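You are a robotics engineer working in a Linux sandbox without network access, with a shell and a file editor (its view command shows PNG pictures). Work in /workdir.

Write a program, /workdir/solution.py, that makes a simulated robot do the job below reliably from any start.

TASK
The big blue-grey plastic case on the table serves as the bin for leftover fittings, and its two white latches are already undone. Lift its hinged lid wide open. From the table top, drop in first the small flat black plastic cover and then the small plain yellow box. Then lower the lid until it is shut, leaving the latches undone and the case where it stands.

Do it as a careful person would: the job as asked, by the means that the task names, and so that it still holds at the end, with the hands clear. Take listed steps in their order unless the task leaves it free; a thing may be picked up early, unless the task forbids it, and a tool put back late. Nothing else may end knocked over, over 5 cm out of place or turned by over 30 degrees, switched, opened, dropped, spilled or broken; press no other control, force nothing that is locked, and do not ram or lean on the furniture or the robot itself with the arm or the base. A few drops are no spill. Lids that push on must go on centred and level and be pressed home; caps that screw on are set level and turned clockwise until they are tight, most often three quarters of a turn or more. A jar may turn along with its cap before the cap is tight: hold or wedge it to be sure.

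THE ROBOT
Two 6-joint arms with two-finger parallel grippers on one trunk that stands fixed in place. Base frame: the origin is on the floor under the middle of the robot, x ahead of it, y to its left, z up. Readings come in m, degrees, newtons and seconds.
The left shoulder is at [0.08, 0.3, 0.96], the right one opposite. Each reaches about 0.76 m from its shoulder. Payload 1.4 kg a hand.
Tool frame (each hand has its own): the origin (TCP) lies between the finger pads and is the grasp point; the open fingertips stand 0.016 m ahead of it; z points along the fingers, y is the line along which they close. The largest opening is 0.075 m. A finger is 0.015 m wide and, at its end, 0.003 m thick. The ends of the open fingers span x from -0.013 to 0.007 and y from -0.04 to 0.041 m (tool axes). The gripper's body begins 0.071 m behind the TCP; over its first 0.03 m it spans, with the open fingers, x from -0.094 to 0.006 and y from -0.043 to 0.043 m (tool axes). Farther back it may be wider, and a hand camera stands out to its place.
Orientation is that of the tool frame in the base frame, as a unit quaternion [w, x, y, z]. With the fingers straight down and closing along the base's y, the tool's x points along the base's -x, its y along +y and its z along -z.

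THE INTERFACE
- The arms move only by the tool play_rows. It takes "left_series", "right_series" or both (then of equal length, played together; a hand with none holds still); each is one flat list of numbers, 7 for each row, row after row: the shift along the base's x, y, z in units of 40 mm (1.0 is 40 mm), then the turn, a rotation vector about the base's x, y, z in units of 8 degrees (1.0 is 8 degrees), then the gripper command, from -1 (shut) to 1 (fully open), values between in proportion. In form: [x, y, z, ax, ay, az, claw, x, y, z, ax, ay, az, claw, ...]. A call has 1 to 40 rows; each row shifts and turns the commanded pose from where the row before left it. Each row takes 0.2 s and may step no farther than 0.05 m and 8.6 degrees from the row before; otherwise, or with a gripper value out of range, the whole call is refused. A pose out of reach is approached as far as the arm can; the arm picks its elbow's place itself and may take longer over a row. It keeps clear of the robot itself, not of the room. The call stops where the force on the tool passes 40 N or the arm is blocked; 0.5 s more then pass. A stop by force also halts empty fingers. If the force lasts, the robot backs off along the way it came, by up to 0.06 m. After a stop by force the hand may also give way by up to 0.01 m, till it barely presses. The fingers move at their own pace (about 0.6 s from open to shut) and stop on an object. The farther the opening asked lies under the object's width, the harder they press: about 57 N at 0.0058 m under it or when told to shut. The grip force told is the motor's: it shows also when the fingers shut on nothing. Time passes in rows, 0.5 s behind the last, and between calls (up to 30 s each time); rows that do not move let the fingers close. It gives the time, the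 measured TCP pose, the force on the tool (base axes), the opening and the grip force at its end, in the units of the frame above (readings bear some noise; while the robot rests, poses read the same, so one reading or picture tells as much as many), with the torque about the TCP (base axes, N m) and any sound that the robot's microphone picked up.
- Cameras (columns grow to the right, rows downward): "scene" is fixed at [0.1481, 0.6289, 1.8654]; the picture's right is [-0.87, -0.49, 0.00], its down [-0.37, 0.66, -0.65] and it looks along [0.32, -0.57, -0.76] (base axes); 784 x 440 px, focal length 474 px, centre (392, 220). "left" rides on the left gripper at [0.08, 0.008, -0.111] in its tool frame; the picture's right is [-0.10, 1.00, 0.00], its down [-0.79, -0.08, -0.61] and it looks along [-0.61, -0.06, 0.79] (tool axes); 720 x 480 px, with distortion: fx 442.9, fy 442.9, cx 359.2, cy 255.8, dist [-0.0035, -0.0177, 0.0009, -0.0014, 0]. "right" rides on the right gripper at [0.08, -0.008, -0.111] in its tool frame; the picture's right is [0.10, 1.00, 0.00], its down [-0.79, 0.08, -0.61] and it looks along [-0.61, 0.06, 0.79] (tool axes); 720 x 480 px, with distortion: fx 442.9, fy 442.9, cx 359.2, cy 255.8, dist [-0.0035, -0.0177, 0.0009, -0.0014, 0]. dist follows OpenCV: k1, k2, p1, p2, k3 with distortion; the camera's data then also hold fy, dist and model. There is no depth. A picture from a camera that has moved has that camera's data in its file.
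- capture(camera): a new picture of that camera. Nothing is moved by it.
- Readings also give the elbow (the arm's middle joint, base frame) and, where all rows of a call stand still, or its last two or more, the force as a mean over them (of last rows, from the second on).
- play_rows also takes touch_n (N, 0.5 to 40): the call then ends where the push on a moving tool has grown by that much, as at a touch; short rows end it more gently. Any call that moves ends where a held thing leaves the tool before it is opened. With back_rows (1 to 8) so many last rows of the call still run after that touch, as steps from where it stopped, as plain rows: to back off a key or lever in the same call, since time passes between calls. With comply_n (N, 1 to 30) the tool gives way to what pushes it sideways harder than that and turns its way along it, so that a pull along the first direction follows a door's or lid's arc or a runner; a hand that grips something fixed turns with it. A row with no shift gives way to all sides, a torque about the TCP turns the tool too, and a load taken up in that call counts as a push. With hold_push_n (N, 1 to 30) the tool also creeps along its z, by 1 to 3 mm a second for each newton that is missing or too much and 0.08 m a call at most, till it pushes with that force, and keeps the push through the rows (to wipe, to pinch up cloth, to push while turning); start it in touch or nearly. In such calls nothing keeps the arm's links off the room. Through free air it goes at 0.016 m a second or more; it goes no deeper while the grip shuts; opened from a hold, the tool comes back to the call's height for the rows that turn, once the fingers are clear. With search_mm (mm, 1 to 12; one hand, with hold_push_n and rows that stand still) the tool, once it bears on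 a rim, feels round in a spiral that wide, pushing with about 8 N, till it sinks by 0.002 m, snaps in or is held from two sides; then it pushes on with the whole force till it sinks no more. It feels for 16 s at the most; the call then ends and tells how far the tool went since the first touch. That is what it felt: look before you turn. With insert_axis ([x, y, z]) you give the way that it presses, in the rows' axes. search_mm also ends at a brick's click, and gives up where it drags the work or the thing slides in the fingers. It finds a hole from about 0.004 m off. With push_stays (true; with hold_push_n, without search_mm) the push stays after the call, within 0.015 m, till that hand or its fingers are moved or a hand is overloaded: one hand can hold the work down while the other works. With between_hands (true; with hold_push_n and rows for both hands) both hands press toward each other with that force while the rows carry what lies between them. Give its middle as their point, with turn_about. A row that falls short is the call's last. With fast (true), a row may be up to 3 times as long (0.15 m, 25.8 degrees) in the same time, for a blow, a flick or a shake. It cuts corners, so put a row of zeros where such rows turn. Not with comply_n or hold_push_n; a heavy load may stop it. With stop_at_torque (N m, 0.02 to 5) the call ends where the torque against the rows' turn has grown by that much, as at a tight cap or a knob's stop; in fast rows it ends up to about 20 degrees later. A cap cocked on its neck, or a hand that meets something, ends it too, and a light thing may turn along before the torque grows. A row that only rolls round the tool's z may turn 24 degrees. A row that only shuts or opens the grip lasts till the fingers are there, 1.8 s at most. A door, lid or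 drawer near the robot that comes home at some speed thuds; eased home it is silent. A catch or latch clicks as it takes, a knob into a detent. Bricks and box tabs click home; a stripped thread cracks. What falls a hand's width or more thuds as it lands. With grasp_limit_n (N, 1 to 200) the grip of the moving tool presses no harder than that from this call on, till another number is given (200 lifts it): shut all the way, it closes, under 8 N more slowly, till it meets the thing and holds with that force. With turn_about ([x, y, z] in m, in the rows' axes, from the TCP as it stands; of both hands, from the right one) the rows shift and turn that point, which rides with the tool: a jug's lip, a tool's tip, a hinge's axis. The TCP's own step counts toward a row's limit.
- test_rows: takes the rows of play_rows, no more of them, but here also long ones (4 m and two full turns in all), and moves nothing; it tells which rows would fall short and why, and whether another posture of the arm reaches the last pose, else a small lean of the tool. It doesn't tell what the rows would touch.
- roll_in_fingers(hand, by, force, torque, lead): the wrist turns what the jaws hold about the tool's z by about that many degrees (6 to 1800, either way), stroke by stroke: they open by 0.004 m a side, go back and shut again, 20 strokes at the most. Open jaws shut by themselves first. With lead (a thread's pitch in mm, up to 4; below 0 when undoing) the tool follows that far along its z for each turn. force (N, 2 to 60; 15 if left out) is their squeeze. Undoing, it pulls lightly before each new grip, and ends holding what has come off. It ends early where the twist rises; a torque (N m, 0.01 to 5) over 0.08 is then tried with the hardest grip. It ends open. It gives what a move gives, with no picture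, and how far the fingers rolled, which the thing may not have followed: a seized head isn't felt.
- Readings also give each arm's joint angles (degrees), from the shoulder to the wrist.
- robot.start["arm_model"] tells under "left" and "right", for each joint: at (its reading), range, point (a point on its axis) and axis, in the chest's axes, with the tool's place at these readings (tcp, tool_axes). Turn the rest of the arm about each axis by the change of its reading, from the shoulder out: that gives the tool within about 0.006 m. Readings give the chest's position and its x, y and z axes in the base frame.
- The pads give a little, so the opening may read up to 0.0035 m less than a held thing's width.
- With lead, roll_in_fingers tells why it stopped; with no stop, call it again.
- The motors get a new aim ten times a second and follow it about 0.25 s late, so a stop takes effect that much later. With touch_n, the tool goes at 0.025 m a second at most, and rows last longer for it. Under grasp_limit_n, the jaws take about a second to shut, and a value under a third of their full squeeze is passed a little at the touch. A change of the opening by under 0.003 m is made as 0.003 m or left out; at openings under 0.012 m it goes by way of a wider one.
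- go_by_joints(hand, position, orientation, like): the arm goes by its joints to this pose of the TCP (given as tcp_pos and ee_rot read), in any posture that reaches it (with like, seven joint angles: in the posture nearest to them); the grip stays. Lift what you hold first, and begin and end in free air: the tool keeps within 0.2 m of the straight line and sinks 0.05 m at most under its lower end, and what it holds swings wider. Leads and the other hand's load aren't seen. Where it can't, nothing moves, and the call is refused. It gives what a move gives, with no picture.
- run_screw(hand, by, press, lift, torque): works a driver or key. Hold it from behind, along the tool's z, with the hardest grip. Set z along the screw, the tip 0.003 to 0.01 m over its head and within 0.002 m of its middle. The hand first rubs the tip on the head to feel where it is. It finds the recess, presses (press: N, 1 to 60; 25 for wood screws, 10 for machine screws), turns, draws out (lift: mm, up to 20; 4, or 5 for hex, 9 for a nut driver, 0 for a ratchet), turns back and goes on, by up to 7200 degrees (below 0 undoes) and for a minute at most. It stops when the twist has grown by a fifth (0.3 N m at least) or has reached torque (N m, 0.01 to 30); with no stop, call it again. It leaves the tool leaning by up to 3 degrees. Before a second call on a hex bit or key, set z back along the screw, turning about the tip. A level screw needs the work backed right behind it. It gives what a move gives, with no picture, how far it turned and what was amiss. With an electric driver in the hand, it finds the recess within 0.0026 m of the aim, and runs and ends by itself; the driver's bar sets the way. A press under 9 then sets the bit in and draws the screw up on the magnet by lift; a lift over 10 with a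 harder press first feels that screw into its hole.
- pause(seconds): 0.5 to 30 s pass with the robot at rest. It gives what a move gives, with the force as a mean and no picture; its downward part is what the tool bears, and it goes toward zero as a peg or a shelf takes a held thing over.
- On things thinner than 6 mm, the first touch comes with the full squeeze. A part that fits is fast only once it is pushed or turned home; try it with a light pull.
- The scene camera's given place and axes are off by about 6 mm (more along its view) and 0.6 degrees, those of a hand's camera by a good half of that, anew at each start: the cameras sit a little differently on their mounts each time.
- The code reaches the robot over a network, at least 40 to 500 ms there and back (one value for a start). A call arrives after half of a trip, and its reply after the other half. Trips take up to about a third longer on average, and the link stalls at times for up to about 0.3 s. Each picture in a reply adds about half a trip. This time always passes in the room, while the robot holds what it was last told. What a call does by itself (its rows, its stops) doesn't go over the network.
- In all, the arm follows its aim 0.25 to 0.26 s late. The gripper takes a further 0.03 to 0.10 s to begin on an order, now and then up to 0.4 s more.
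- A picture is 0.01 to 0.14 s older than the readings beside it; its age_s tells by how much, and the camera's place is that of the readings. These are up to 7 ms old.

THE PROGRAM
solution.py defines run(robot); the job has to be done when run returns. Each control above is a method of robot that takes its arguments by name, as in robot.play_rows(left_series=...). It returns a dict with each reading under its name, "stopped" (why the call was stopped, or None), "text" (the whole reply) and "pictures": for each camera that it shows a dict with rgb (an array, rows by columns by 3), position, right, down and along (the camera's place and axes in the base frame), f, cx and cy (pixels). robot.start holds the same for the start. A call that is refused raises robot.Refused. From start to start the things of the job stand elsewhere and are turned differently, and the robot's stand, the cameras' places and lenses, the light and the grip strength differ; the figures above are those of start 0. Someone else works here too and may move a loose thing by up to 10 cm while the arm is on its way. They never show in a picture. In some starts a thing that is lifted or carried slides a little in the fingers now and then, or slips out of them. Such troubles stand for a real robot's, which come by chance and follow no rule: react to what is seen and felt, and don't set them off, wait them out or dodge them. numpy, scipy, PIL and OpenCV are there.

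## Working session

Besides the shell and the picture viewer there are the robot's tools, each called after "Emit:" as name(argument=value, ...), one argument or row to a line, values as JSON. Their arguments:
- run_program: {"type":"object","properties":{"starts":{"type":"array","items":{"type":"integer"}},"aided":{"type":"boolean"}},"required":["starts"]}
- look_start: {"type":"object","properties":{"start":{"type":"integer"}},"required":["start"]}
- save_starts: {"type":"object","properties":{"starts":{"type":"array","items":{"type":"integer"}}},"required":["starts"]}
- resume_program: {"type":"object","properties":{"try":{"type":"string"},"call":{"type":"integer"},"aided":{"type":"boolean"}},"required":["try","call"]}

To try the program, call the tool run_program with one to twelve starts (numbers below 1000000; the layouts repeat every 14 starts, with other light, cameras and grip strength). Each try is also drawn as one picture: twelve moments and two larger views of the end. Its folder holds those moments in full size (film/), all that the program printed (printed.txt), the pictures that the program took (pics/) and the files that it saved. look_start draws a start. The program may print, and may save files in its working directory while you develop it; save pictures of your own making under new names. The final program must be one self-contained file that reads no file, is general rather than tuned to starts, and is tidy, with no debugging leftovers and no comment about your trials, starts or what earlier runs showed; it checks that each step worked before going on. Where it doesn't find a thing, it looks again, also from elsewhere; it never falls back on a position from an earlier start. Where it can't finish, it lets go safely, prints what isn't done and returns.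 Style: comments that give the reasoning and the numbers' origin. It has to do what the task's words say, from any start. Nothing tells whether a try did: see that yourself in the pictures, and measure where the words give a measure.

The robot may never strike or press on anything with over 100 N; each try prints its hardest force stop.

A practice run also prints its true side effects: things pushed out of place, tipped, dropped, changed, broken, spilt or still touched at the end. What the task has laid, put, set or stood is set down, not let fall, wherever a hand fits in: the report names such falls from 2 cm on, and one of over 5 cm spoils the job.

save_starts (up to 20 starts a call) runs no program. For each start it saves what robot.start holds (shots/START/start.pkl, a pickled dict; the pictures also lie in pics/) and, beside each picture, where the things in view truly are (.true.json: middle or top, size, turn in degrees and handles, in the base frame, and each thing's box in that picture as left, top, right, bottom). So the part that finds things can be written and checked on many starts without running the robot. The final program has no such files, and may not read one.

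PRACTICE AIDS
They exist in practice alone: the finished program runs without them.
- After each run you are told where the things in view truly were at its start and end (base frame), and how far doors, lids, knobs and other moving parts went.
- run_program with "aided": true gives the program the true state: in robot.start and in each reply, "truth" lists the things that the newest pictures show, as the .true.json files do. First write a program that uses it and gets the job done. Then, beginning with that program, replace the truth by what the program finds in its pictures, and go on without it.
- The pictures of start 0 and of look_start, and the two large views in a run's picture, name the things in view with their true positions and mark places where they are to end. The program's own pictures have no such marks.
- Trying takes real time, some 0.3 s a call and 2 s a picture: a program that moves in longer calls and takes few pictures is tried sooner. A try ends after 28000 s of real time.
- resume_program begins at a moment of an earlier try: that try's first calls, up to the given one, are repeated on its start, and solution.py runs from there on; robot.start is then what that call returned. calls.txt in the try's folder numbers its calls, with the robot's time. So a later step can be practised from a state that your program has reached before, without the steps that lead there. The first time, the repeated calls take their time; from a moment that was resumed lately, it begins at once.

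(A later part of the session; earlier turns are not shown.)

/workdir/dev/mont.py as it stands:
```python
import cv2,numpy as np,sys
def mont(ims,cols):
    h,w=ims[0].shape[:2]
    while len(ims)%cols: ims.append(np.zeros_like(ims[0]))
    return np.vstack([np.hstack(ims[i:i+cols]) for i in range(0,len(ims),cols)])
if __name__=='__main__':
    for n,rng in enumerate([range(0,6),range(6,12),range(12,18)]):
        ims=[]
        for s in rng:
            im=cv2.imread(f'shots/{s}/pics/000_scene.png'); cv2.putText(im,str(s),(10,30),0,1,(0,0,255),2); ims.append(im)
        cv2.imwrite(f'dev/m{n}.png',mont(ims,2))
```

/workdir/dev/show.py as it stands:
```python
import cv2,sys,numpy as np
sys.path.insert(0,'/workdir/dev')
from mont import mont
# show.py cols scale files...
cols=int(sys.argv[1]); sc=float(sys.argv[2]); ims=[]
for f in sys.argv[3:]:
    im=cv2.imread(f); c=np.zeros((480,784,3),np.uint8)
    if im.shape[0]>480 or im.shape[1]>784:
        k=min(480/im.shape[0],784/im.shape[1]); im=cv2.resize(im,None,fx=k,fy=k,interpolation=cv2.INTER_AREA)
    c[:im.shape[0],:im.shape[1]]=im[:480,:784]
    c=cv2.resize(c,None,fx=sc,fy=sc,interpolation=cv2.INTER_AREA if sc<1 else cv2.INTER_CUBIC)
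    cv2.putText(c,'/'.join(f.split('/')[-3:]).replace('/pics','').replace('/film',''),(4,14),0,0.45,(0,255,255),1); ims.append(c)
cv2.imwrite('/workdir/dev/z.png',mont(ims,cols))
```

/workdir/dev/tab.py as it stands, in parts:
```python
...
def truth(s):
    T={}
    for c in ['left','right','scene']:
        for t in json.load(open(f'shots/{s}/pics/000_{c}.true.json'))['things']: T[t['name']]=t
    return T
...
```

```bash
cd /workdir; cat > dev/lib.py <<'E'
import numpy as np, pickle, time, cv2
from scipy.spatial.transform import Rotation as Rot
np.set_printoptions(precision=4,suppress=True,linewidth=160)
X,Y,Z=np.eye(3)
def rot(axis,deg):
    axis=np.asarray(axis,float); return Rot.from_rotvec(axis/np.linalg.norm(axis)*np.radians(deg)).as_matrix()
def qmat(q): return Rot.from_quat([q[1],q[2],q[3],q[0]]).as_matrix()
def rv(R): return Rot.from_matrix(R).as_rotvec(degrees=True)
DOWN=np.diag([-1.,1,-1])
def tool(az,tilt,roll):
    """fingers lean by tilt from straight down toward azimuth az, rolled about tool z"""
    return rot(Z,az)@rot(Y,-tilt)@DOWN@rot(Z,roll)
L1,L2,L3,L4,OFF=0.264,0.2522,0.074,0.1663,0.0442
BASE={'left':np.array([.06,.3,.96]),'right':np.array([.06,-.3,.96])}
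LO=np.array([-140,-88,0,-74.2,-88,-118.]); HI=np.array([140,118,161,101.8,88,118.])
def ik(hand,p,R):
    W=p-L4*R[:,2]-OFF*R[:,0]-BASE[hand]
    az=np.arctan2(W[1],W[0]); Rl=rot(Z,-np.degrees(az))@R; z=Rl[:,2]
    pitch=(np.arctan2(z[0],z[2])+0.6)%(2*np.pi)-0.6; side=np.arcsin(np.clip(z[1],-1,1))
    a=np.hypot(W[0],W[1])-.02-L3*np.sin(pitch); b=W[2]-L3*np.cos(pitch); d=np.hypot(a,b)
    e=np.arccos(np.clip((d*d-L1*L1-L2*L2)/(2*L1*L2),-1,1))
    sh=np.arctan2(a,b)-np.arctan2(L2*np.sin(e),L1+L2*np.cos(e))
    M=(rot(Y,np.degrees(pitch))@rot(X,-np.degrees(side))).T@Rl
    q=np.degrees([az,sh,e,pitch-sh-e,side,np.arctan2(M[1,0],M[0,0])])
    m=min((q-LO).min(),(HI-q).min())
    return q,(m if d<L1+L2 else -1000*(d-L1-L2))
def fk(hand,q):
    a=np.radians(np.cumsum(q[1:4])); L=np.array([L1,L2,L3])
    R=rot(Z,q[0])@rot(Y,q[1]+q[2]+q[3])@rot(X,-q[4])@rot(Z,q[5])
    W=BASE[hand]+rot(Z,q[0])@np.array([.02+L@np.sin(a),0,L@np.cos(a)])
    return W+L4*R[:,2]+OFF*R[:,0],R
class Bot:
    def __init__(s,robot):
        s.r=robot; s.last=robot.start; s.grip={'left':1.,'right':1.}; s.log=[]; s.truth={}; s.take(robot.start)
    def pose(s,h): return np.array(s.last[h+'_tcp_pos']),qmat(s.last[h+'_ee_rot'])
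    def take(s,rep):
        s.last={**s.last,**rep}
        for t in rep.get('truth',[]) or []: s.truth[t['name']]=t
        return rep
    def rows(s,h,path,grip=None,step=0.03,turn=7,hold=0):
        p,R=s.pose(h); out=[]
        if grip is not None: s.grip[h]=grip
        for p2,R2 in path:
            d=np.array(p2)-p; w=rv(R2@R.T)
            n=int(max(1,np.ceil(np.linalg.norm(d)/step),np.ceil(np.linalg.norm(w)/turn)))
            out+=[[*(d/n/0.04),*(w/n/8),s.grip[h]]]*n; p,R=np.array(p2),R2
        out+=[[0,0,0,0,0,0,s.grip[h]]]*hold
        return out
    def play(s,h,rows,**kw):
        for i in range(0,len(rows),40):
            rep=s.take(s.r.play_rows(**{h+'_series':[float(x) for r in rows[i:i+40] for x in r]},**kw))
            if rep['stopped']: print('STOP',rep['stopped']); break
        for l in rep['text'].split('\n'):
            if ':' not in l or l.split(':')[0] not in rep:
                if 'allow a turn' not in l: print('  NOTE',l)
        return rep
    def move(s,h,path,grip=None,step=0.03,turn=7,hold=0,quiet=False,**kw):
        rep=s.play(h,s.rows(h,path,grip,step,turn,hold),**kw)
        p,R=s.pose(h); p2,R2=path[-1]
        if not quiet: print(h,'t=%.1f'%rep['clock'],'at',p,'err',np.round((p-p2)*1e3,1),np.round(rv(R@R2.T),1),'F',rep[h+'_wrist_force'],'w',rep[h+'_width'])
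        return rep
    def jmove(s,h,goals,**kw):
        q=ik(h,*s.pose(h))[0]; path=[]
        for p,R in goals:
            q2,m=ik(h,np.array(p,float),R)
            if m<2: print('margin',h,p,round(m,1),q2.round(0))
            n=int(np.ceil(np.abs(q2-q).max()/4))+1
            path+=[fk(h,q+(q2-q)*(i+1)/n) for i in range(n)]; q=q2
        return s.move(h,path,**kw)
    def shot(s,cam,tag=''):
        rep=s.take(s.r.capture(camera=cam)); s.log.append(dict(cam=cam,tag=tag,pic=rep['pictures'][cam],state={k:v for k,v in s.last.items() if k not in('pictures','text','arm_model')},truth=dict(s.truth))); return rep['pictures'][cam]
    def save(s,name='log.pkl'): pickle.dump(s.log,open(name,'wb'))
def case_frame(c,yaw):
    R=rot(Z,yaw); t=np.array([c[0],c[1],.88]); return R,t
E
cat > dev/feas.py <<'E'
exec(open('/workdir/dev/lib.py').read())
cases=[(.57,.11),(.57,.16),(.57,.21),(.62,.16)]
def lidpose(th): # lid frame -> case frame
    H=np.array([0,.148,.101]); R=rot(X,-th); return R,H-R@H
print('right hook: min margin over theta 0..30')
for roll in (90,-90):
  for phi in (90,75,60):
    for de in (10,20,30):
        out=[]
        for c in cases:
            R,t=case_frame(c,-30); ms=[]
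            for th in (0,15,30,40):
                Rl,tl=lidpose(th); tip=R@(Rl@np.array([0,-.15,.107])+tl)+t
                T=tool(-30+phi,90-de,roll); p=tip-.016*T[:,2]+.0375*T[:,1]*np.sign(T[2,1])
                q,m=ik('right',p,T); ms.append(m)
            out.append(np.round(ms).astype(int).tolist())
        print(roll,phi,de,out,q.round(0))
print('left cage')
for r in (.2,.25):
 for phi in (0,20):
  for de in (0,15):
    print(r,phi,de)
    for c in cases:
        R,t=case_frame(c,-30); ms=[];qs=[]
        for th in (15,20,25,30,45,60,80,100):
            Rl,tl=lidpose(th); p=R@(Rl@np.array([-.17,.148-r,.114])+tl)+t
            T=tool(phi,90-de,90)
            if T[1,0]<0: T=tool(phi,90-de,-90)
            q,m=ik('left',p,R@Rl@T); ms.append(m); qs.append(q.round(0))
        print('   ',c,np.round(ms).astype(int).tolist(),qs[2],qs[-1])
E
python3 dev/feas.py
```

```text
right hook: min margin over theta 0..30
90 90 10 [[38, 37, 36, 36], [36, 35, 35, 34], [34, 34, 33, 20], [36, 36, 35, -9]] [25. 55.  0. 47. 34. 83.]
90 90 20 [[46, 45, 44, 9], [42, 42, 41, -13], [39, 39, 28, -32], [43, 43, -4, -48]] [26. 52.  0. 61. 32. 77.]
90 90 30 [[52, 51, 16, -41], [47, 47, -9, -56], [44, 43, -27, -74], [49, 29, -45, -90]] [27. 51.  0. 74. 28. 72.]
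90 75 10 [[33, 32, 32, 31], [31, 31, 31, 30], [30, 30, 30, 29], [32, 32, 31, 29]] [29. 39. 29. 32. 16. 87.]
90 75 20 [[37, 36, 35, 34], [34, 34, 33, 22], [32, 32, 31, -12], [35, 35, 34, -23]] [30. 51.  0. 60. 14. 85.]
90 75 30 [[40, 39, 38, -17], [36, 36, 27, -34], [33, 33, -6, -55], [38, 38, -19, -66]] [30. 49.  0. 71. 13. 82.]
90 60 10 [[29, 28, 28, 28], [27, 27, 27, 27], [26, 26, 26, 26], [28, 28, 28, 27]] [34. 33. 39. 28. -4. 91.]
90 60 20 [[29, 29, 28, 27], [27, 27, 26, 25], [25, 25, 24, -5], [28, 28, 27, -10]] [34. 50.  0. 60. -4. 91.]
90 60 30 [[29, 29, 28, -4], [26, 26, 25, -24], [23, 23, 9, -48], [28, 28, -6, -54]] [34. 48.  0. 72. -3. 92.]
-90 90 10 [[21, 22, 22, 23], [23, 23, 24, 24], [24, 24, 25, 25], [22, 22, 23, 23]] [ 34.  34.  38.  30.  26. -95.]
-90 90 20 [[16, 16, 17, 18], [19, 19, 20, 20], [21, 21, 22, -5], [17, 17, 18, -12]] [ 35.  50.   0.  62.  24. -99.]
-90 90 30 [[11, 12, 13, -6], [15, 15, 16, -25], [18, 18, 8, -48], [13, 13, -7, -55]] [  36.   48.    0.   74.   21. -103.]
-90 75 10 [[26, 26, 27, 27], [27, 27, 28, 28], [28, 28, 28, 29], [26, 27, 27, 27]] [ 39.  33.  39.  28.   5. -91.]
-90 75 20 [[24, 25, 25, 26], [26, 27, 27, 28], [28, 28, 29, -9], [25, 25, 26, -10]] [ 40.  50.   0.  60.   5. -92.]
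-90 75 30 [[23, 23, 24, -3], [26, 26, 27, -26], [28, 29, -2, -52], [24, 24, -4, -54]] [ 40.  48.   0.  72.   5. -93.]
-90 60 10 [[30, 30, 30, 31], [31, 31, 31, 31], [32, 32, 32, 26], [30, 30, 30, 30]] [ 45.  38.  30.  32. -14. -87.]
-90 60 20 [[32, 32, 32, 33], [34, 34, 34, 14], [35, 36, 35, -26], [32, 32, 33, -22]] [ 44.  51.   0.  60. -13. -85.]
-90 60 30 [[33, 34, 34, -13], [36, 36, 24, -40], [38, 38, -18, -69], [34, 34, -15, -65]] [ 44.  49.   0.  71. -12. -83.]
left cage
0.2 0 0
    (0.57, 0.11) [13, 17, 20, 24, 35, 46, 42, 32] [-24. -28. 141. -22.  -6.  65.] [ 26.   2.  89.  -1. -56. -10.]
    (0.57, 0.16) [10, 14, 18, 22, 35, 44, 33, 25] [ -9. -33. 143. -20. -21.  65.] [ 33.   7.  83.  -1. -63. -10.]
    (0.57, 0.21) [9, 14, 18, 22, 36, 33, 25, 20] [  6. -34. 143. -19. -36.  65.] [ 38.  14.  76.   1. -68. -10.]
    (0.62, 0.16) [19, 22, 26, 30, 42, 46, 36, 29] [ -7. -18. 135. -27. -23.  65.] [ 29.  17.  72.   2. -59. -10.]
0.2 0 15
    (0.57, 0.11) [25, 29, 33, 37, 48, 37, 23, 15] [-19. -30. 128.   6. -17.  69.] [ 28.  11.  83. -13. -73. -18.]
    (0.57, 0.16) [23, 28, 32, 37, 39, 27, 15, 9] [ -5. -33. 129.  10. -30.  72.] [ 34.  17.  77. -18. -79. -23.]
    (0.57, 0.21) [24, 29, 33, 38, 28, 18, 8, 4] [  9. -32. 128.  13. -44.  78.] [ 40.  25.  69. -29. -84. -35.]
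    (0.62, 0.16) [31, 35, 39, 44, 41, 30, 18, 12] [ -4. -20. 122.   4. -31.  73.] [ 31.  26.  63. -10. -76. -20.]
0.2 20 0
    (0.57, 0.11) [22, 26, 31, 35, 50, 65, 53, 36] [-37. -24. 130.  -7.  25.  62.] [ 23.  14.  54.  56. -52.  17.]
    (0.57, 0.16) [17, 22, 27, 32, 49, 64, 45, 31] [-25. -32. 134.  -4.  13.  64.] [ 30.  22.  42.  66. -57.  23.]
    (0.57, 0.21) [14, 19, 25, 31, 49, 53, 38, 18] [-11. -36. 136.  -2.  -1.  66.] [ 36.  35.  18.  82. -62.  31.]
    (0.62, 0.16) [24, 29, 34, 39, 55, 65, 47, 19] [-20. -19. 127. -10.   8.  65.] [ 27.  37.  19.  71. -55.  20.]
0.2 20 15
    (0.57, 0.11) [34, 38, 43, 48, 63, 53, 36, 20] [-32. -24. 118.  19.  12.  60.] [ 26.  29.  30.  80. -68.  31.]
    (0.57, 0.16) [29, 35, 40, 46, 62, 48, 29, -17] [-20. -30. 121.  21.   2.  64.] [ 32.  46.   0. 106. -71.  45.]
    (0.57, 0.21) [27, 33, 39, 45, 54, 40, 14, -56] [ -6. -33. 122.  23. -11.  69.] [ 37.  49.   0. 118. -73.  61.]
    (0.62, 0.16) [36, 41, 47, 52, 64, 49, 29, -39] [-16. -18. 114.  16.  -2.  65.] [ 29.  49.   0.  95. -70.  37.]
0.25 0 0
    (0.57, 0.11) [16, 20, 24, 29, 42, 55, 43, 32] [-36. -31. 137. -16.   6.  65.] [ 26.   4.  75.  10. -56. -10.]
    (0.57, 0.16) [12, 16, 21, 26, 41, 48, 34, 25] [-23. -39. 140. -11.  -7.  65.] [ 33.  10.  69.  11. -63. -10.]
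    (0.57, 0.21) [9, 14, 20, 25, 41, 36, 26, 19] [ -7. -43. 141.  -8. -23.  65.] [ 39.  17.  60.  13. -69. -10.]
    (0.62, 0.16) [19, 23, 27, 32, 47, 50, 37, 29] [-18. -24. 134. -19. -12.  65.] [ 29.  20.  56.  14. -59. -10.]
0.25 0 15
    (0.57, 0.11) [28, 32, 37, 41, 55, 41, 24, 14] [-31. -31. 124.  11.  -5.  65.] [ 29.  13.  70.  -2. -74. -19.]
    (0.57, 0.16) [25, 30, 35, 40, 46, 30, 16, 9] [-18. -37. 126.  15. -18.  69.] [ 35.  19.  63.  -7. -79. -24.]
    (0.57, 0.21) [23, 29, 35, 40, 34, 21, 9, 4] [ -2. -39. 126.  19. -33.  73.] [ 40.  28.  55. -19. -84. -36.]
    (0.62, 0.16) [31, 36, 41, 46, 46, 33, 19, 12] [-14. -24. 120.   9. -22.  70.] [ 31.  30.  47.   3. -76. -20.]
0.25 20 0
    (0.57, 0.11) [27, 31, 37, 42, 59, 61, 46, 25] [-48. -23. 124.  -1.  35.  60.] [ 24.  25.  25.  74. -53.  17.]
    (0.57, 0.16) [20, 26, 32, 38, 56, 59, 42, -10] [-38. -32. 129.   2.  26.  62.] [ 31.  39.   0.  90. -58.  24.]
    (0.57, 0.21) [16, 22, 29, 35, 56, 57, 36, -36] [-25. -40. 132.   6.  13.  64.] [ 36.  41.   0.  95. -62.  32.]
    (0.62, 0.16) [27, 32, 37, 43, 62, 62, 41, -34] [-31. -21. 124.  -4.  19.  63.] [ 27.  43.   0.  84. -55.  21.]
0.25 20 15
    (0.57, 0.11) [39, 44, 49, 55, 57, 45, 27, -26] [-43. -23. 112.  25.  23.  55.] [ 27.  41.   0.  99. -69.  33.]
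    (0.57, 0.16) [33, 39, 45, 51, 54, 40, 14, -59] [-32. -30. 116.  27.  13.  59.] [ 33.  43.   0. 110. -72.  47.]
    (0.57, 0.21) [29, 36, 42, 49, 51, 34, -11, -97] [-19. -36. 119.  29.   1.  64.] [ 38.  46.   0. 123. -73.  63.]
    (0.62, 0.16) [39, 44, 50, 57, 57, 42, -10, -79] [-26. -20. 111.  22.   7.  62.] [ 29.  46.   0. 100. -70.  38.]
```

```bash
cd /workdir; cat > solution.py <<'E'
exec(open('/workdir/dev/lib.py').read())
def run(robot):
    b=Bot(robot)
    c=b.truth['hinge case']; R,t=case_frame(c['centre'],c['yaw']); W=lambda *p:R@np.array(p)+t
    for h in ['left','right']:
        p,T=b.pose(h); b.move(h,[(p+[0,0,0.11],T)])
    b.jmove('left',[([.22,.36,1.13],tool(0,45,0))])
    b.shot('scene','s')
    b.jmove('right',[(W(.03,-.42,.19),tool(50,20,0))]); b.shot('right','over')
    b.jmove('right',[(W(0,-.28,.19),tool(60,25,0))]); b.shot('right','front')
    for roll in (90,-90):
        T=tool(55,76,roll)
        def hook(v,z=.100):
            return W(0,v,z)-.016*T[:,2]+.0375*T[:,1]*np.sign(T[2,1])
        b.jmove('right',[(hook(-.26,.17),T)])
        b.move('right',[(hook(-.24,.115),T)]); b.shot('right','hook9')
        b.move('right',[(hook(-.19,.11),T)]); b.shot('right','hook4')
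        if roll==90: b.shot('scene','s')
        b.move('right',[(hook(-.26,.17),T)])
    for k in range(3):
        p0=b.pose('right')[0]; b.play('right',[[0,0,.025,0,0,0,1]]); print(b.pose('right')[0]-p0)
    b.jmove('right',[(W(.03,-.42,.19),tool(50,20,0))]); b.shot('right','over')
    b.jmove('left',[(W(-.26,-.05,.22),tool(-30,40,0))]); b.shot('left','side')
    b.jmove('left',[(W(-.10,-.10,.2),tool(-30,25,0))]); b.shot('left','top')
    b.jmove('left',[(W(-.06,-.23,.2),tool(-35,30,0))]); b.shot('left','box')
    b.jmove('left',[(W(-.24,-.06,.215),R@rot(X,-25)@tool(5,90,90))]); b.shot('left','cage'); b.shot('scene','s')
    b.save()
E
```

```text
(no output)
```

Emit:
run_program(
  starts=[7,15,10,3,5],
  aided=true,
)

```text
start 7: the program ran to its end; ended at 58 s after 36 calls; force stops 0; side effects: none; picture: runs/003_start7/film.png
truly, at the start (base frame, m): hinge case lid middle [0.57, 0.159, 0.994], turned to -0.0 degrees (shut 0.0, open 100.0); stay cover middle [0.503, -0.121, 0.888], turned 116.0 degrees; hinge case middle [0.57, 0.16, 0.93], turned -30.0 degrees; bit box middle [0.41, -0.01, 0.919], turned -180.0 degrees; hinge case right latch middle [0.574, -0.053, 0.952], turned to 80.0 degrees (shut 0.0, open 80.0); pipe bender lever middle [0.532, 0.592, 0.945], turned to 0.0 degrees (shut 0.0, open 100.0); hinge case left latch middle [0.384, 0.057, 0.952], turned to 80.0 degrees (shut 0.0, open 80.0); socket parts drawer middle [0.524, 0.157, 0.749], slid to 0.0 (shut 0.0, open 0.372); last length of the pipe in the bender middle [0.58, 0.574, 0.92], turned to 0.0 degrees (shut 0.0, open 30.0); breakers drawer middle [0.524, 0.612, 0.749], slid to 0.0 (shut 0.0, open 0.372); fourth length of the pipe in the bender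 middle [0.58, 0.658, 0.92], turned to 0.0 degrees (shut 0.0, open 23.0); small wall unit middle [0.41, -0.68, 0.725], turned -90.0 degrees; third length of the pipe in the bender middle [0.58, 0.681, 0.92], turned to 0.0 degrees (shut 0.0, open 23.0); pipe bender roller middle [0.556, 0.71, 0.92], turned to 0.0 degrees (shut 0.0, open 360.0)
truly, at the end (base frame, m): hinge case lid middle [0.57, 0.159, 0.994], turned to -0.0 degrees (shut 0.0, open 100.0); stay cover middle [0.503, -0.121, 0.888], turned 116.0 degrees; hinge case middle [0.57, 0.16, 0.93], turned -30.0 degrees; bit box middle [0.41, -0.01, 0.919], turned -180.0 degrees; hinge case left latch middle [0.384, 0.057, 0.952], turned to 80.0 degrees (shut 0.0, open 80.0); hinge case right latch middle [0.574, -0.053, 0.952], turned to 80.0 degrees (shut 0.0, open 80.0); cup hinge middle [0.522, 0.085, 0.895], turned -32.0 degrees; socket parts drawer middle [0.524, 0.157, 0.749], slid to 0.0 (shut 0.0, open 0.372); pipe bender lever middle [0.532, 0.592, 0.945], turned to 0.0 degrees (shut 0.0, open 100.0)
truly, parts that move: hinge case lid turns from 0 (shut) to 100 (open) degrees: -0 at the start, -0 to -0 on the way, -0 at the end; hinge case right latch turns from 0 (shut) to 80 (open) degrees: 80 at the start, 80 to 80 on the way, 80 at the end; pipe bender lever turns from 0 (shut) to 100 (open) degrees: 0 at the start, 0 to 0 on the way, 0 at the end; hinge case left latch turns from 0 (shut) to 80 (open) degrees: 80 at the start, 80 to 80 on the way, 80 at the end; socket parts drawer slides from 0 (shut) to 372 (open) mm: 0 at the start, 0 to 0 on the way, 0 at the end; last length of the pipe in the bender turns from 0 (shut) to 30 (open) degrees: 0 at the start, 0 to 0 on the way, 0 at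 the end; breakers drawer slides from 0 (shut) to 372 (open) mm: 0 at the start, 0 to 0 on the way, 0 at the end; fourth length of the pipe in the bender turns from 0 (shut) to 23 (open) degrees: 0 at the start, 0 to 0 on the way, 0 at the end
left t=1.4 at [0.2916 0.3768 0.9909] err [-1.  -0.8 -3.5] [-0.1  0.7  0. ] F [0.6, -0.1, -2.3] w 0.0749
right t=2.8 at [ 0.3924 -0.2997  0.9894] err [-1.1  0.  -4.8] [-0.   0.6  0.1] F [-2.2, 0.0, -2.3] w 0.0749
left t=5.7 at [0.2224 0.3632 1.1354] err [2.4 3.2 5.4] [ 0.6 -1.2  0.7] F [1.0, -1.2, 1.9] w 0.0749
right t=8.4 at [ 0.3877 -0.2206  1.0707] err [ 1.7 -1.9  0.7] [-0.2  0.5 -0.5] F [5.0, 0.2, 3.2] w 0.0749
right t=10.8 at [ 0.4274 -0.0834  1.0761] err [-2.6 -0.9  6.1] [ 0.5 -0.8  0.3] F [4.0, 1.7, 4.1] w 0.0749
right t=17.0 at [ 0.4401 -0.0672  1.0856] err [ 3.8  3.3 -4.7] [-0.4  0.3 -0. ] F [4.8, 1.1, 2.4] w 0.0749
right t=18.0 at [ 0.4448 -0.0552  1.0415] err [-1.5 -2.1  6.2] [ 0.3 -0.7  0.2] F [1.1, -0.2, 1.7] w 0.0749
right t=19.0 at [ 0.4687 -0.0105  1.0267] err [-2.6 -0.7 -3.6] [-0.2  0.3 -0.1] F [-5.6, -3.0, -0.7] w 0.0749
right t=20.6 at [ 0.4405 -0.0669  1.0887] err [ 4.2  3.6 -1.6] [ 0.2  0.  -0.3] F [3.5, 2.0, 0.4] w 0.0749
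right t=30.7 at [ 0.4363 -0.0718  1.0897] err [ 0.  -1.3 -0.6] [-0.1  0.5 -0.4] F [1.7, -0.2, -0.1] w 0.0749
right t=31.7 at [ 0.4452 -0.055   1.0408] err [-1.1 -1.9  5.5] [ 0.1 -0.9  0.1] F [0.0, -0.5, 3.8] w 0.0749
right t=32.8 at [ 0.4675 -0.0107  1.0247] err [-3.8 -0.9 -5.6] [-0.6  0.7  0.4] F [-4.0, -3.6, -0.3] w 0.0749
right t=34.2 at [ 0.4403 -0.0658  1.0918] err [4.  4.7 1.5] [ 0.6 -0.3 -0.6] F [0.4, 1.4, -2.3] w 0.0749
[-0.0003  0.     -0.0007]
[-0.0005 -0.0004  0.    ]
[ 0.     -0.0006 -0.0006]
right t=42.1 at [ 0.3853 -0.2184  1.0745] err [-0.7  0.3  4.5] [ 0.  -0.8  0.9] F [-0.6, -0.2, -0.7] w 0.0749
left t=45.4 at [0.3164 0.2449 1.0998] err [-3.4 -1.8 -0.2] [-0.1  0.4 -0.7] F [-2.5, 2.3, -3.3] w 0.0749
left t=48.6 at [0.4352 0.1245 1.0808] err [1.8 1.1 0.8] [-0.5 -0.4  0.1] F [-7.2, 3.4, -6.3] w 0.0749
left t=50.5 at [ 0.4022 -0.0094  1.0819] err [-0.8 -0.2  1.9] [-0.   0.4 -0.1] F [-7.3, 7.9, -6.5] w 0.0749
left t=57.4 at [0.3333 0.2265 1.093 ] err [ 1.1 -1.5 -2. ] [-0.5  0.3  0.4] F [-0.2, -2.7, 3.4] w 0.0749

start 15: the program ran to its end; ended at 69 s after 36 calls; force stops 0; side effects: none; picture: runs/003_start15/film.png
truly, at the start (base frame, m): hinge case lid middle [0.57, 0.159, 0.994], turned to -0.0 degrees (shut 0.0, open 100.0); stay cover middle [0.373, -0.121, 0.888], turned 72.0 degrees; hinge case middle [0.57, 0.16, 0.93], turned -30.0 degrees; bit box middle [0.41, -0.01, 0.919], turned -180.0 degrees; hinge case right latch middle [0.574, -0.053, 0.952], turned to 80.0 degrees (shut 0.0, open 80.0); pipe bender lever middle [0.532, 0.592, 0.945], turned to 0.0 degrees (shut 0.0, open 100.0); hinge case left latch middle [0.384, 0.057, 0.952], turned to 80.0 degrees (shut 0.0, open 80.0); socket parts drawer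 middle [0.524, 0.157, 0.749], slid to 0.0 (shut 0.0, open 0.372); last length of the pipe in the bender middle [0.58, 0.574, 0.92], turned to 0.0 degrees (shut 0.0, open 30.0); breakers drawer middle [0.524, 0.612, 0.749], slid to 0.0 (shut 0.0, open 0.372); small wall unit middle [0.41, -0.68, 0.725], turned -90.0 degrees
truly, at the end (base frame, m): hinge case lid middle [0.57, 0.159, 0.994], turned to -0.0 degrees (shut 0.0, open 100.0); stay cover middle [0.373, -0.121, 0.888], turned 72.0 degrees; hinge case middle [0.57, 0.16, 0.93], turned -30.0 degrees; bit box middle [0.41, -0.01, 0.919], turned -180.0 degrees; hinge case left latch middle [0.384, 0.057, 0.952], turned to 80.0 degrees (shut 0.0, open 80.0); hinge case right latch middle [0.574, -0.053, 0.952], turned to 80.0 degrees (shut 0.0, open 80.0); cup hinge middle [0.509, 0.302, 0.895], turned -36.0 degrees; cup hinge middle [0.522, 0.085, 0.895], turned -32.0 degrees; socket parts drawer middle [0.524, 0.157, 0.749], slid to 0.0 (shut 0.0, open 0.372); pipe bender lever middle [0.532, 0.592, 0.945], turned to 0.0 degrees (shut 0.0, open 100.0)
truly, parts that move: hinge case lid turns from 0 (shut) to 100 (open) degrees: -0 at the start, -0 to -0 on the way, -0 at the end; hinge case right latch turns from 0 (shut) to 80 (open) degrees: 80 at the start, 80 to 80 on the way, 80 at the end; pipe bender lever turns from 0 (shut) to 100 (open) degrees: 0 at the start, 0 to 0 on the way, 0 at the end; hinge case left latch turns from 0 (shut) to 80 (open) degrees: 80 at the start, 80 to 80 on the way, 80 at the end; socket parts drawer slides from 0 (shut) to 372 (open) mm: 0 at the start, 0 to 0 on the way, 0 at the end; last length of the pipe in the bender turns from 0 (shut) to 30 (open) degrees: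 0 at the start, 0 to 0 on the way, 0 at the end; breakers drawer slides from 0 (shut) to 372 (open) mm: 0 at the start, 0 to 0 on the way, 0 at the end
left t=1.5 at [0.2909 0.3774 0.9901] err [-1.4 -0.3 -4.2] [-0.2  0.8  0.1] F [-2.6, -1.7, -4.3] w 0.075
right t=3.1 at [ 0.396  -0.2995  0.9902] err [-0.2 -0.2 -4.1] [-0.   0.5 -0.1] F [-2.2, 0.4, -1.9] w 0.075
left t=6.4 at [0.2224 0.3628 1.1323] err [2.4 2.8 2.3] [ 0.7 -0.7  0.8] F [0.2, 0.3, 0.7] w 0.075
right t=9.7 at [ 0.386  -0.2206  1.0686] err [ 0.  -1.9 -1.4] [-0.1  0.9 -0.5] F [1.4, 0.0, 0.0] w 0.075
right t=12.7 at [ 0.4273 -0.0832  1.0767] err [-2.7 -0.7  6.7] [ 0.3 -1.2  0.7] F [-4.2, -2.4, -4.1] w 0.075
right t=19.6 at [ 0.4409 -0.0666  1.0857] err [ 4.6  3.9 -4.6] [-0.5  0.7 -0.5] F [5.3, 2.9, 2.5] w 0.075
right t=20.8 at [ 0.4449 -0.0545  1.0428] err [-1.4 -1.4  7.5] [ 0.8 -0.9  0.4] F [0.0, -1.1, 1.5] w 0.075
right t=22.5 at [ 0.4674 -0.0115  1.0262] err [-3.9 -1.7 -4.1] [-0.3  0.2  0.1] F [-7.7, -3.0, 0.0] w 0.075
right t=25.0 at [ 0.4414 -0.0666  1.0877] err [ 5.1  3.9 -2.6] [-0.1  0.3 -0.5] F [0.3, 0.4, -2.0] w 0.075
right t=35.8 at [ 0.4369 -0.0725  1.0928] err [ 0.6 -2.   2.5] [ 0.   0.5 -0.2] F [3.5, 0.2, 3.4] w 0.075
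right t=37.2 at [ 0.4446 -0.0539  1.0387] err [-1.7 -0.8  3.4] [-0.1 -0.5  0.2] F [0.9, 0.3, 3.9] w 0.075
right t=38.9 at [ 0.4689 -0.0113  1.0251] err [-2.4 -1.5 -5.2] [-0.4  0.2 -0.1] F [-2.2, -2.9, -2.2] w 0.075
right t=41.0 at [ 0.4391 -0.0666  1.0928] err [2.8 3.9 2.5] [ 0.6 -0.4 -0.1] F [4.0, 3.1, 1.0] w 0.075
[ 0.     -0.0006 -0.0022]
[-0.0006  0.     -0.0009]
[-0.0004 -0.0003  0.    ]
right t=50.0 at [ 0.3849 -0.2175  1.0748] err [-1.1  1.2  4.8] [ 0.1 -0.5  1. ] F [-6.7, -1.2, -6.3] w 0.075
left t=53.7 at [0.3165 0.2451 1.1027] err [-3.3 -1.6  2.7] [-0.4  0.1 -0.8] F [-1.2, 1.9, 0.2] w 0.075
left t=57.6 at [0.4347 0.1245 1.0792] err [ 1.3  1.1 -0.8] [-0.5  0.1 -0.2] F [-6.2, 2.9, -5.1] w 0.075
left t=60.1 at [ 0.4021 -0.009   1.0808] err [-0.9  0.2  0.8] [ 0.3 -0.1  0.3] F [-7.6, 7.1, -7.7] w 0.075
left t=67.6 at [0.3332 0.2266 1.0946] err [ 1.  -1.4 -0.4] [-0.3  0.3  0.4] F [-0.6, -1.7, 3.3] w 0.075

start 10: the program ran to its end; ended at 60 s after 36 calls; force stops 0; side effects: none; picture: runs/003_start10/film.png
truly, at the start (base frame, m): hinge case lid middle [0.57, 0.209, 0.994], turned to -0.0 degrees (shut 0.0, open 100.0); stay cover middle [0.481, -0.072, 0.888], turned 144.0 degrees; hinge case middle [0.57, 0.21, 0.93], turned -30.0 degrees; bit box middle [0.41, 0.04, 0.919], turned -180.0 degrees; hinge case left latch middle [0.384, 0.107, 0.952], turned to 80.0 degrees (shut 0.0, open 80.0); socket parts drawer middle [0.524, 0.207, 0.749], slid to 0.0 (shut 0.0, open 0.372); hinge case right latch middle [0.574, -0.003, 0.952], turned to 80.0 degrees (shut 0.0, open 80.0); pipe bender lever middle [0.532, 0.642, 0.945], turned to 0.0 degrees (shut 0.0, open 100.0); small wall unit middle [0.41, -0.63, 0.725], turned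 -90.0 degrees; last length of the pipe in the bender middle [0.58, 0.624, 0.92], turned to 0.0 degrees (shut 0.0, open 30.0); breakers drawer middle [0.524, 0.662, 0.749], slid to 0.0 (shut 0.0, open 0.372)
truly, at the end (base frame, m): hinge case lid middle [0.57, 0.209, 0.994], turned to -0.0 degrees (shut 0.0, open 100.0); stay cover middle [0.481, -0.072, 0.888], turned 144.0 degrees; hinge case middle [0.57, 0.21, 0.93], turned -30.0 degrees; bit box middle [0.41, 0.04, 0.919], turned -180.0 degrees; hinge case left latch middle [0.384, 0.107, 0.952], turned to 80.0 degrees (shut 0.0, open 80.0); hinge case right latch middle [0.574, -0.003, 0.952], turned to 80.0 degrees (shut 0.0, open 80.0); cup hinge middle [0.522, 0.135, 0.895], turned -32.0 degrees; socket parts drawer middle [0.524, 0.207, 0.749], slid to 0.0 (shut 0.0, open 0.372); pipe bender lever middle [0.532, 0.642, 0.945], turned to 0.0 degrees (shut 0.0, open 100.0)
truly, parts that move: hinge case lid turns from 0 (shut) to 100 (open) degrees: -0 at the start, -0 to -0 on the way, -0 at the end; hinge case left latch turns from 0 (shut) to 80 (open) degrees: 80 at the start, 80 to 80 on the way, 80 at the end; socket parts drawer slides from 0 (shut) to 372 (open) mm: 0 at the start, 0 to 0 on the way, 0 at the end; hinge case right latch turns from 0 (shut) to 80 (open) degrees: 80 at the start, 80 to 80 on the way, 80 at the end; pipe bender lever turns from 0 (shut) to 100 (open) degrees: 0 at the start, 0 to 0 on the way, 0 at the end; last length of the pipe in the bender turns from 0 (shut) to 30 (open) degrees: 0 at the start, 0 to 0 on the way, 0 at the end; breakers drawer slides from 0 (shut) to 372 (open) mm: 0 at the start, 0 to 0 on the way, 0 at the end
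left t=1.4 at [0.2904 0.3776 0.9899] err [-1.9 -0.5 -5.4] [-0.1  0.8  0. ] F [0.2, 0.2, -2.1] w 0.0751
right t=2.9 at [ 0.3969 -0.2982  0.9902] err [-1.3  0.7 -4.2] [-0.   0.7  0.1] F [0.4, 0.7, -2.5] w 0.0751
left t=5.9 at [0.2228 0.3622 1.1334] err [2.8 2.2 3.4] [ 0.2 -0.4  0.4] F [1.4, -2.6, -2.1] w 0.0751
right t=8.4 at [ 0.3875 -0.1712  1.0683] err [ 1.5 -2.5 -1.7] [-0.2  0.9 -0.5] F [-0.3, -0.7, -4.0] w 0.0751
margin right [ 0.43   -0.0325  1.07  ] -4.6 [ 34.  44.   6. 106.  11. -24.]
right t=11.9 at [ 0.43   -0.0319  1.0792] err [0.  0.6 9.2] [ 1.6 -2.1  0.1] F [-4.9, -3.5, -4.0] w 0.0751
right t=18.4 at [ 0.4379 -0.0178  1.0829] err [ 1.6  2.7 -7.4] [0.2 0.5 1. ] F [2.4, 2.3, 1.9] w 0.0751
right t=19.4 at [ 0.4434 -0.0059  1.0454] err [-2.9 -2.8 10.1] [ 0.4 -1.4  0.1] F [0.9, -0.9, 3.2] w 0.0751
right t=20.7 at [0.469  0.0394 1.0265] err [-2.3 -0.8 -3.8] [0.  0.2 0.1] F [-6.1, -3.6, 0.1] w 0.0751
right t=22.6 at [ 0.4411 -0.0174  1.0873] err [ 4.8  3.1 -3. ] [0.1 0.6 0. ] F [3.8, 2.5, -1.4] w 0.0751
right t=33.3 at [ 0.4365 -0.0218  1.0888] err [ 0.2 -1.3 -1.5] [ 0.1  0.8 -0. ] F [2.4, 3.2, 1.3] w 0.0751
right t=34.3 at [ 0.4454 -0.0043  1.0443] err [-0.9 -1.2  9. ] [ 0.4 -1.   0.1] F [0.9, -1.9, 4.8] w 0.0751
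right t=35.6 at [0.4689 0.0379 1.026 ] err [-2.4 -2.3 -4.3] [-0.6 -0.   0.3] F [-4.5, -3.9, 1.0] w 0.0751
right t=37.3 at [ 0.4377 -0.0145  1.0882] err [ 1.4  6.  -2.1] [ 0.3 -0.  -0.1] F [5.0, 4.4, 0.0] w 0.0751
[-0.0001 -0.0005 -0.0013]
[-0.0003 -0.0003 -0.0003]
[ 0.0003 -0.0007 -0.0006]
right t=45.7 at [ 0.384  -0.1681  1.0756] err [-2.   0.6  5.6] [ 0.1 -0.5  0.5] F [-4.1, -1.1, -3.6] w 0.0751
left t=48.4 at [0.3163 0.296  1.0997] err [-3.5 -0.7 -0.3] [-0.8  0.2 -0.3] F [-1.9, -1.4, -3.3] w 0.0751
left t=51.5 at [0.4343 0.1731 1.0814] err [ 0.9 -0.3  1.4] [ 0.1 -0.7 -0.3] F [-5.5, 3.4, -5.4] w 0.0751
left t=53.6 at [0.4004 0.042  1.0808] err [-2.6  1.2  0.8] [ 0.2  0.4 -0. ] F [-4.8, 4.0, -3.7] w 0.0751
left t=59.9 at [0.3358 0.2775 1.0948] err [ 3.6 -0.5 -0.2] [-0.3  0.2  0.5] F [1.4, -1.1, 2.6] w 0.0751

start 3: the program ran to its end; ended at 71 s after 36 calls; force stops 0; side effects: none; picture: runs/003_start3/film.png
truly, at the start (base frame, m): hinge case lid middle [0.62, 0.159, 0.994], turned to -0.0 degrees (shut 0.0, open 100.0); stay cover middle [0.471, -0.137, 0.888], turned 161.0 degrees; hinge case middle [0.62, 0.16, 0.93], turned -30.0 degrees; bit box middle [0.46, -0.01, 0.919], turned -180.0 degrees; hinge case left latch middle [0.434, 0.057, 0.952], turned to 80.0 degrees (shut 0.0, open 80.0); socket parts drawer middle [0.574, 0.157, 0.749], slid to 0.0 (shut 0.0, open 0.372); hinge case right latch middle [0.624, -0.053, 0.952], turned to 80.0 degrees (shut 0.0, open 80.0); pipe bender lever middle [0.582, 0.592, 0.945], turned to 0.0 degrees (shut 0.0, open 100.0); small wall unit middle [0.46, -0.68, 0.725], turned -90.0 degrees; last length of the pipe in the bender middle [0.63, 0.574, 0.92], turned to 0.0 degrees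 (shut 0.0, open 30.0); breakers drawer middle [0.574, 0.612, 0.749], slid to 0.0 (shut 0.0, open 0.372)
truly, at the end (base frame, m): hinge case lid middle [0.62, 0.159, 0.994], turned to -0.0 degrees (shut 0.0, open 100.0); stay cover middle [0.471, -0.137, 0.888], turned 161.0 degrees; hinge case middle [0.62, 0.16, 0.93], turned -30.0 degrees; bit box middle [0.46, -0.01, 0.919], turned -180.0 degrees; hinge case left latch middle [0.434, 0.057, 0.952], turned to 80.0 degrees (shut 0.0, open 80.0); hinge case right latch middle [0.624, -0.053, 0.952], turned to 80.0 degrees (shut 0.0, open 80.0); hinge plate middle [0.723, 0.158, 0.889], turned -30.0 degrees; socket parts drawer middle [0.574, 0.157, 0.749], slid to 0.0 (shut 0.0, open 0.372)
truly, parts that move: hinge case lid turns from 0 (shut) to 100 (open) degrees: -0 at the start, -0 to -0 on the way, -0 at the end; hinge case left latch turns from 0 (shut) to 80 (open) degrees: 80 at the start, 80 to 80 on the way, 80 at the end; socket parts drawer slides from 0 (shut) to 372 (open) mm: 0 at the start, 0 to 0 on the way, 0 at the end; hinge case right latch turns from 0 (shut) to 80 (open) degrees: 80 at the start, 80 to 80 on the way, 80 at the end; pipe bender lever turns from 0 (shut) to 100 (open) degrees: 0 at the start, 0 to 0 on the way, 0 at the end; last length of the pipe in the bender turns from 0 (shut) to 30 (open) degrees: 0 at the start, 0 to 0 on the way, 0 at the end; breakers drawer slides from 0 (shut) to 372 (open) mm: 0 at the start, 0 to 0 on the way, 0 at the end
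left t=1.5 at [0.3084 0.2963 0.9924] err [ 2.  -1.4 -3.3] [ 0.   0.5 -0. ] F [-2.0, 0.7, -2.0] w 0.075
right t=3.1 at [ 0.3968 -0.2957  0.9901] err [-0.9  0.7 -4.1] [-0.   0.3  0. ] F [0.5, -0.4, -1.4] w 0.075
left t=6.3 at [0.2203 0.3611 1.1334] err [0.3 1.1 3.4] [ 0.2 -0.5  0.4] F [1.5, -2.4, -0.1] w 0.075
margin right [ 0.436  -0.2187  1.07  ] 1.5 [ 11.  24.  40. 100.  12. -38.]
right t=9.8 at [ 0.4367 -0.2224  1.0699] err [ 0.7 -3.7 -0.1] [-0.1  0.3 -0.8] F [-0.5, -0.9, -3.1] w 0.075
margin right [ 0.48   -0.0825  1.07  ] -15.3 [ 25.  49.   0. 110.  14. -32.]
right t=11.9 at [ 0.4575 -0.1853  1.0766] err [-12.  -97.9  16.6] [-2.2 -0.3 -7.5] F [-4.5, -1.7, -4.1] w 0.075
right t=19.1 at [ 0.4836 -0.0682  1.083 ] err [-2.7  2.3 -7.3] [0.7 0.2 0.9] F [4.8, 1.1, 1.0] w 0.075
right t=20.3 at [ 0.4949 -0.0563  1.0443] err [-1.4 -3.2  9. ] [ 0.8 -1.2  0.2] F [1.3, -0.2, 3.0] w 0.075
right t=22.0 at [ 0.5191 -0.0112  1.0283] err [-2.2 -1.4 -2. ] [ 0.1 -0.1 -0.1] F [-6.7, -4.7, 1.3] w 0.075
right t=24.6 at [ 0.4909 -0.0672  1.0863] err [ 4.6  3.3 -4. ] [-0.3  0.9 -0.3] F [5.5, 2.1, 0.2] w 0.075
right t=35.2 at [ 0.486  -0.0713  1.089 ] err [-0.3 -0.8 -1.3] [ 0.   0.6 -0.3] F [2.8, 0.1, -0.4] w 0.075
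right t=36.4 at [ 0.4919 -0.0536  1.0452] err [-4.4 -0.5  9.9] [ 0.2 -1.1  0.2] F [0.1, -0.7, 3.8] w 0.075
right t=38.1 at [ 0.5182 -0.0109  1.0273] err [-3.1 -1.1 -3. ] [-0.3 -0.1 -0.1] F [-5.6, -3.8, 0.8] w 0.075
right t=40.2 at [ 0.4936 -0.0674  1.086 ] err [ 7.3  3.1 -4.3] [ 0.4  0.5 -0.1] F [5.7, 4.1, 1.5] w 0.075
[-0.0001 -0.0004 -0.0007]
[-0.0005  0.0001  0.0009]
[-0.0001  0.     -0.0004]
margin right [ 0.436  -0.2187  1.07  ] 1.5 [ 11.  24.  40. 100.  12. -38.]
right t=49.4 at [ 0.4348 -0.2192  1.0758] err [-1.2 -0.5  5.8] [ 0.4 -0.7  0.9] F [-0.9, 0.2, -2.3] w 0.075
left t=53.1 at [0.3641 0.2494 1.0991] err [-5.7  2.7 -0.9] [-0.1  0.5 -0.6] F [-1.6, 2.6, -0.7] w 0.075
margin left [0.4834 0.1234 1.08  ] -3.3 [-22.  47.   0. 109.  -3.   7.]
left t=58.1 at [0.4762 0.1449 1.0989] err [-5.  20.6 21.1] [-1.8 -2.4 -0.4] F [-4.9, 1.7, -3.1] w 0.075
margin left [ 0.453  -0.0092  1.08  ] -14.2 [-39.  49.   0. 101.   2.  -3.]
left t=60.6 at [0.4426 0.0006 1.0699] err [-2.1  3.1 -0.7] [0.3 0.8 0.2] F [-0.9, 1.1, 2.3] w 0.075
STOP stopped in row 37 (left hand): the arm was blocked; the commanded pose is now the measured one
left t=69.8 at [0.5208 0.1615 1.1936] err [138.6 -66.5  98.6] [ 1.5 42.4 11. ] F [-1.2, -0.6, -0.4] w 0.075

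start 5: the program ran to its end; ended at 71 s after 36 calls; force stops 0; side effects: none; picture: runs/003_start5/film.png
truly, at the start (base frame, m): hinge case lid middle [0.57, 0.109, 0.994], turned to -0.0 degrees (shut 0.0, open 100.0); stay cover middle [0.553, -0.163, 0.888], turned -30.0 degrees; hinge case middle [0.57, 0.11, 0.93], turned -30.0 degrees; bit box middle [0.41, -0.06, 0.919], turned -180.0 degrees; hinge case right latch middle [0.574, -0.103, 0.952], turned to 80.0 degrees (shut 0.0, open 80.0); hinge case left latch middle [0.384, 0.007, 0.952], turned to 80.0 degrees (shut 0.0, open 80.0); socket parts drawer middle [0.524, 0.107, 0.749], slid to 0.0 (shut 0.0, open 0.372); pipe bender lever middle [0.532, 0.542, 0.945], turned to 0.0 degrees (shut 0.0, open 100.0); last length of the pipe in the bender middle [0.58, 0.524, 0.92], turned to 0.0 degrees (shut 0.0, open 30.0); breakers drawer middle [0.524, 0.562, 0.749], slid to 0.0 (shut 0.0, open 0.372); insulating tape middle [0.79, -0.11, 0.889], turned -90.0 degrees; pipe bender roller middle [0.556, 0.66, 0.92], turned to 0.0 degrees (shut 0.0, open 360.0)
truly, at the end (base frame, m): hinge case lid middle [0.57, 0.109, 0.994], turned to -0.0 degrees (shut 0.0, open 100.0); stay cover middle [0.553, -0.163, 0.888], turned -30.0 degrees; hinge case middle [0.57, 0.11, 0.93], turned -30.0 degrees; bit box middle [0.41, -0.06, 0.919], turned -180.0 degrees; hinge case left latch middle [0.384, 0.007, 0.952], turned to 80.0 degrees (shut 0.0, open 80.0); hinge case right latch middle [0.574, -0.103, 0.952], turned to 80.0 degrees (shut 0.0, open 80.0); cup hinge middle [0.522, 0.035, 0.895], turned -32.0 degrees; socket parts drawer middle [0.524, 0.107, 0.749], slid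 to 0.0 (shut 0.0, open 0.372); hinge plate middle [0.673, 0.108, 0.889], turned -30.0 degrees; pipe bender lever middle [0.532, 0.542, 0.945], turned to 0.0 degrees (shut 0.0, open 100.0)
truly, parts that move: hinge case lid turns from 0 (shut) to 100 (open) degrees: -0 at the start, -0 to -0 on the way, -0 at the end; hinge case right latch turns from 0 (shut) to 80 (open) degrees: 80 at the start, 80 to 80 on the way, 80 at the end; hinge case left latch turns from 0 (shut) to 80 (open) degrees: 80 at the start, 80 to 80 on the way, 80 at the end; socket parts drawer slides from 0 (shut) to 372 (open) mm: 0 at the start, 0 to 0 on the way, 0 at the end; pipe bender lever turns from 0 (shut) to 100 (open) degrees: 0 at the start, 0 to 0 on the way, 0 at the end; last length of the pipe in the bender turns from 0 (shut) to 30 (open) degrees: 0 at the start, 0 to 0 on the way, 0 at the end; breakers drawer slides from 0 (shut) to 372 (open) mm: 0 at the start, 0 to 0 on the way, 0 at the end; pipe bender roller turns from 0 (shut) to 360 (open) degrees: 0 at the start, 0 to 0 on the way, 0 at the end
left t=1.5 at [0.3068 0.298  0.9909] err [-0.1  0.  -4.6] [ 0.   0.6 -0. ] F [-0.4, 0.4, -2.8] w 0.075
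right t=3.1 at [ 0.3988 -0.3003  0.9929] err [ 0.  -0.1 -1.5] [ 0.   0.  -0.1] F [-3.3, 0.3, -2.6] w 0.075
left t=6.3 at [0.2188 0.3594 1.1351] err [-1.2 -0.6  5.1] [ 0.1 -0.5  0.1] F [3.3, -3.1, 0.4] w 0.075
right t=10.3 at [ 0.388  -0.2701  1.068 ] err [ 2.  -1.4 -2. ] [-0.5  0.5 -0.6] F [2.5, -0.8, 2.1] w 0.075
right t=12.7 at [ 0.4282 -0.133   1.0753] err [-1.8 -0.5  5.3] [ 0.5 -0.8  0.5] F [-7.9, -3.1, -5.9] w 0.075
right t=19.8 at [ 0.4373 -0.1171  1.0864] err [ 1.   3.4 -3.9] [-0.3  0.  -0.1] F [5.2, 1.4, 0.7] w 0.075
right t=20.9 at [ 0.4442 -0.105   1.0433] err [-2.1 -1.9  8. ] [ 0.5 -0.8  0.1] F [-1.9, 0.4, 1.4] w 0.075
right t=22.7 at [ 0.4693 -0.0601  1.0261] err [-2.  -0.3 -4.2] [-0.   0.2  0.3] F [-4.1, -2.8, -0.1] w 0.075
right t=25.2 at [ 0.4402 -0.1167  1.0846] err [ 3.9  3.8 -5.7] [ 0.2  0.9 -0.4] F [1.3, 0.0, -3.9] w 0.075
right t=36.0 at [ 0.4357 -0.1232  1.0934] err [-0.6 -2.7  3.1] [-0.1  0.2  0.2] F [4.2, -1.3, 2.8] w 0.075
right t=37.4 at [ 0.4451 -0.1039  1.0415] err [-1.2 -0.8  6.2] [-0.3 -0.9  0.3] F [0.9, -0.5, 2.4] w 0.075
right t=39.1 at [ 0.4693 -0.0613  1.0249] err [-2.  -1.5 -5.4] [-0.2  0.2 -0.2] F [-3.6, -2.6, 1.2] w 0.075
right t=41.1 at [ 0.4386 -0.1162  1.0826] err [ 2.3  4.3 -7.7] [ 0.   1.1 -0.2] F [-0.3, 2.1, -2.3] w 0.075
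[ 0.0003 -0.001   0.0015]
[-0.0001 -0.0004  0.0003]
[-0.0002  0.0001  0.0011]
right t=49.9 at [ 0.3862 -0.2671  1.0779] err [0.2 1.6 7.9] [-0.3 -1.1  0.9] F [-1.5, -0.9, -2.0] w 0.075
left t=54.4 at [0.3192 0.1977 1.101 ] err [-0.6  1.   1. ] [-0.1 -0.1 -0.5] F [0.5, 2.5, 2.2] w 0.075
left t=58.8 at [0.4352 0.0728 1.0821] err [ 1.8 -0.6  2.1] [-0.5 -0.7  0.1] F [0.8, 0.2, 0.2] w 0.075
margin left [ 0.403  -0.0592  1.08  ] -13.0 [-47.  49.   0. 102.   6. -11.]
left t=61.7 at [ 0.398  -0.0521  1.0727] err [ 1.6 -0.1  1.3] [-0.4 -0.2 -0.1] F [1.5, 0.6, 0.5] w 0.075
left t=70.3 at [0.3311 0.1771 1.0902] err [-1.1 -0.9 -4.8] [0.1 0.7 1. ] F [0.5, -0.7, 3.1] w 0.075
```

```bash
cd /workdir; ls runs/003_start7/pics | grep png | tr '\n' ' '; f=($(ls runs/003_start7/pics/*.png | tail -n +4)); python3 dev/show.py 3 0.66 ${f[@]:1:7} ${f[@]:9:5}
```

```text
000_left.png 000_right.png 000_scene.png 005_scene.png 007_right.png 009_right.png 014_right.png 016_right.png 017_scene.png 023_right.png 025_right.png 033_right.png 035_left.png 038_left.png 040_left.png 043_left.png 044_scene.png 
```

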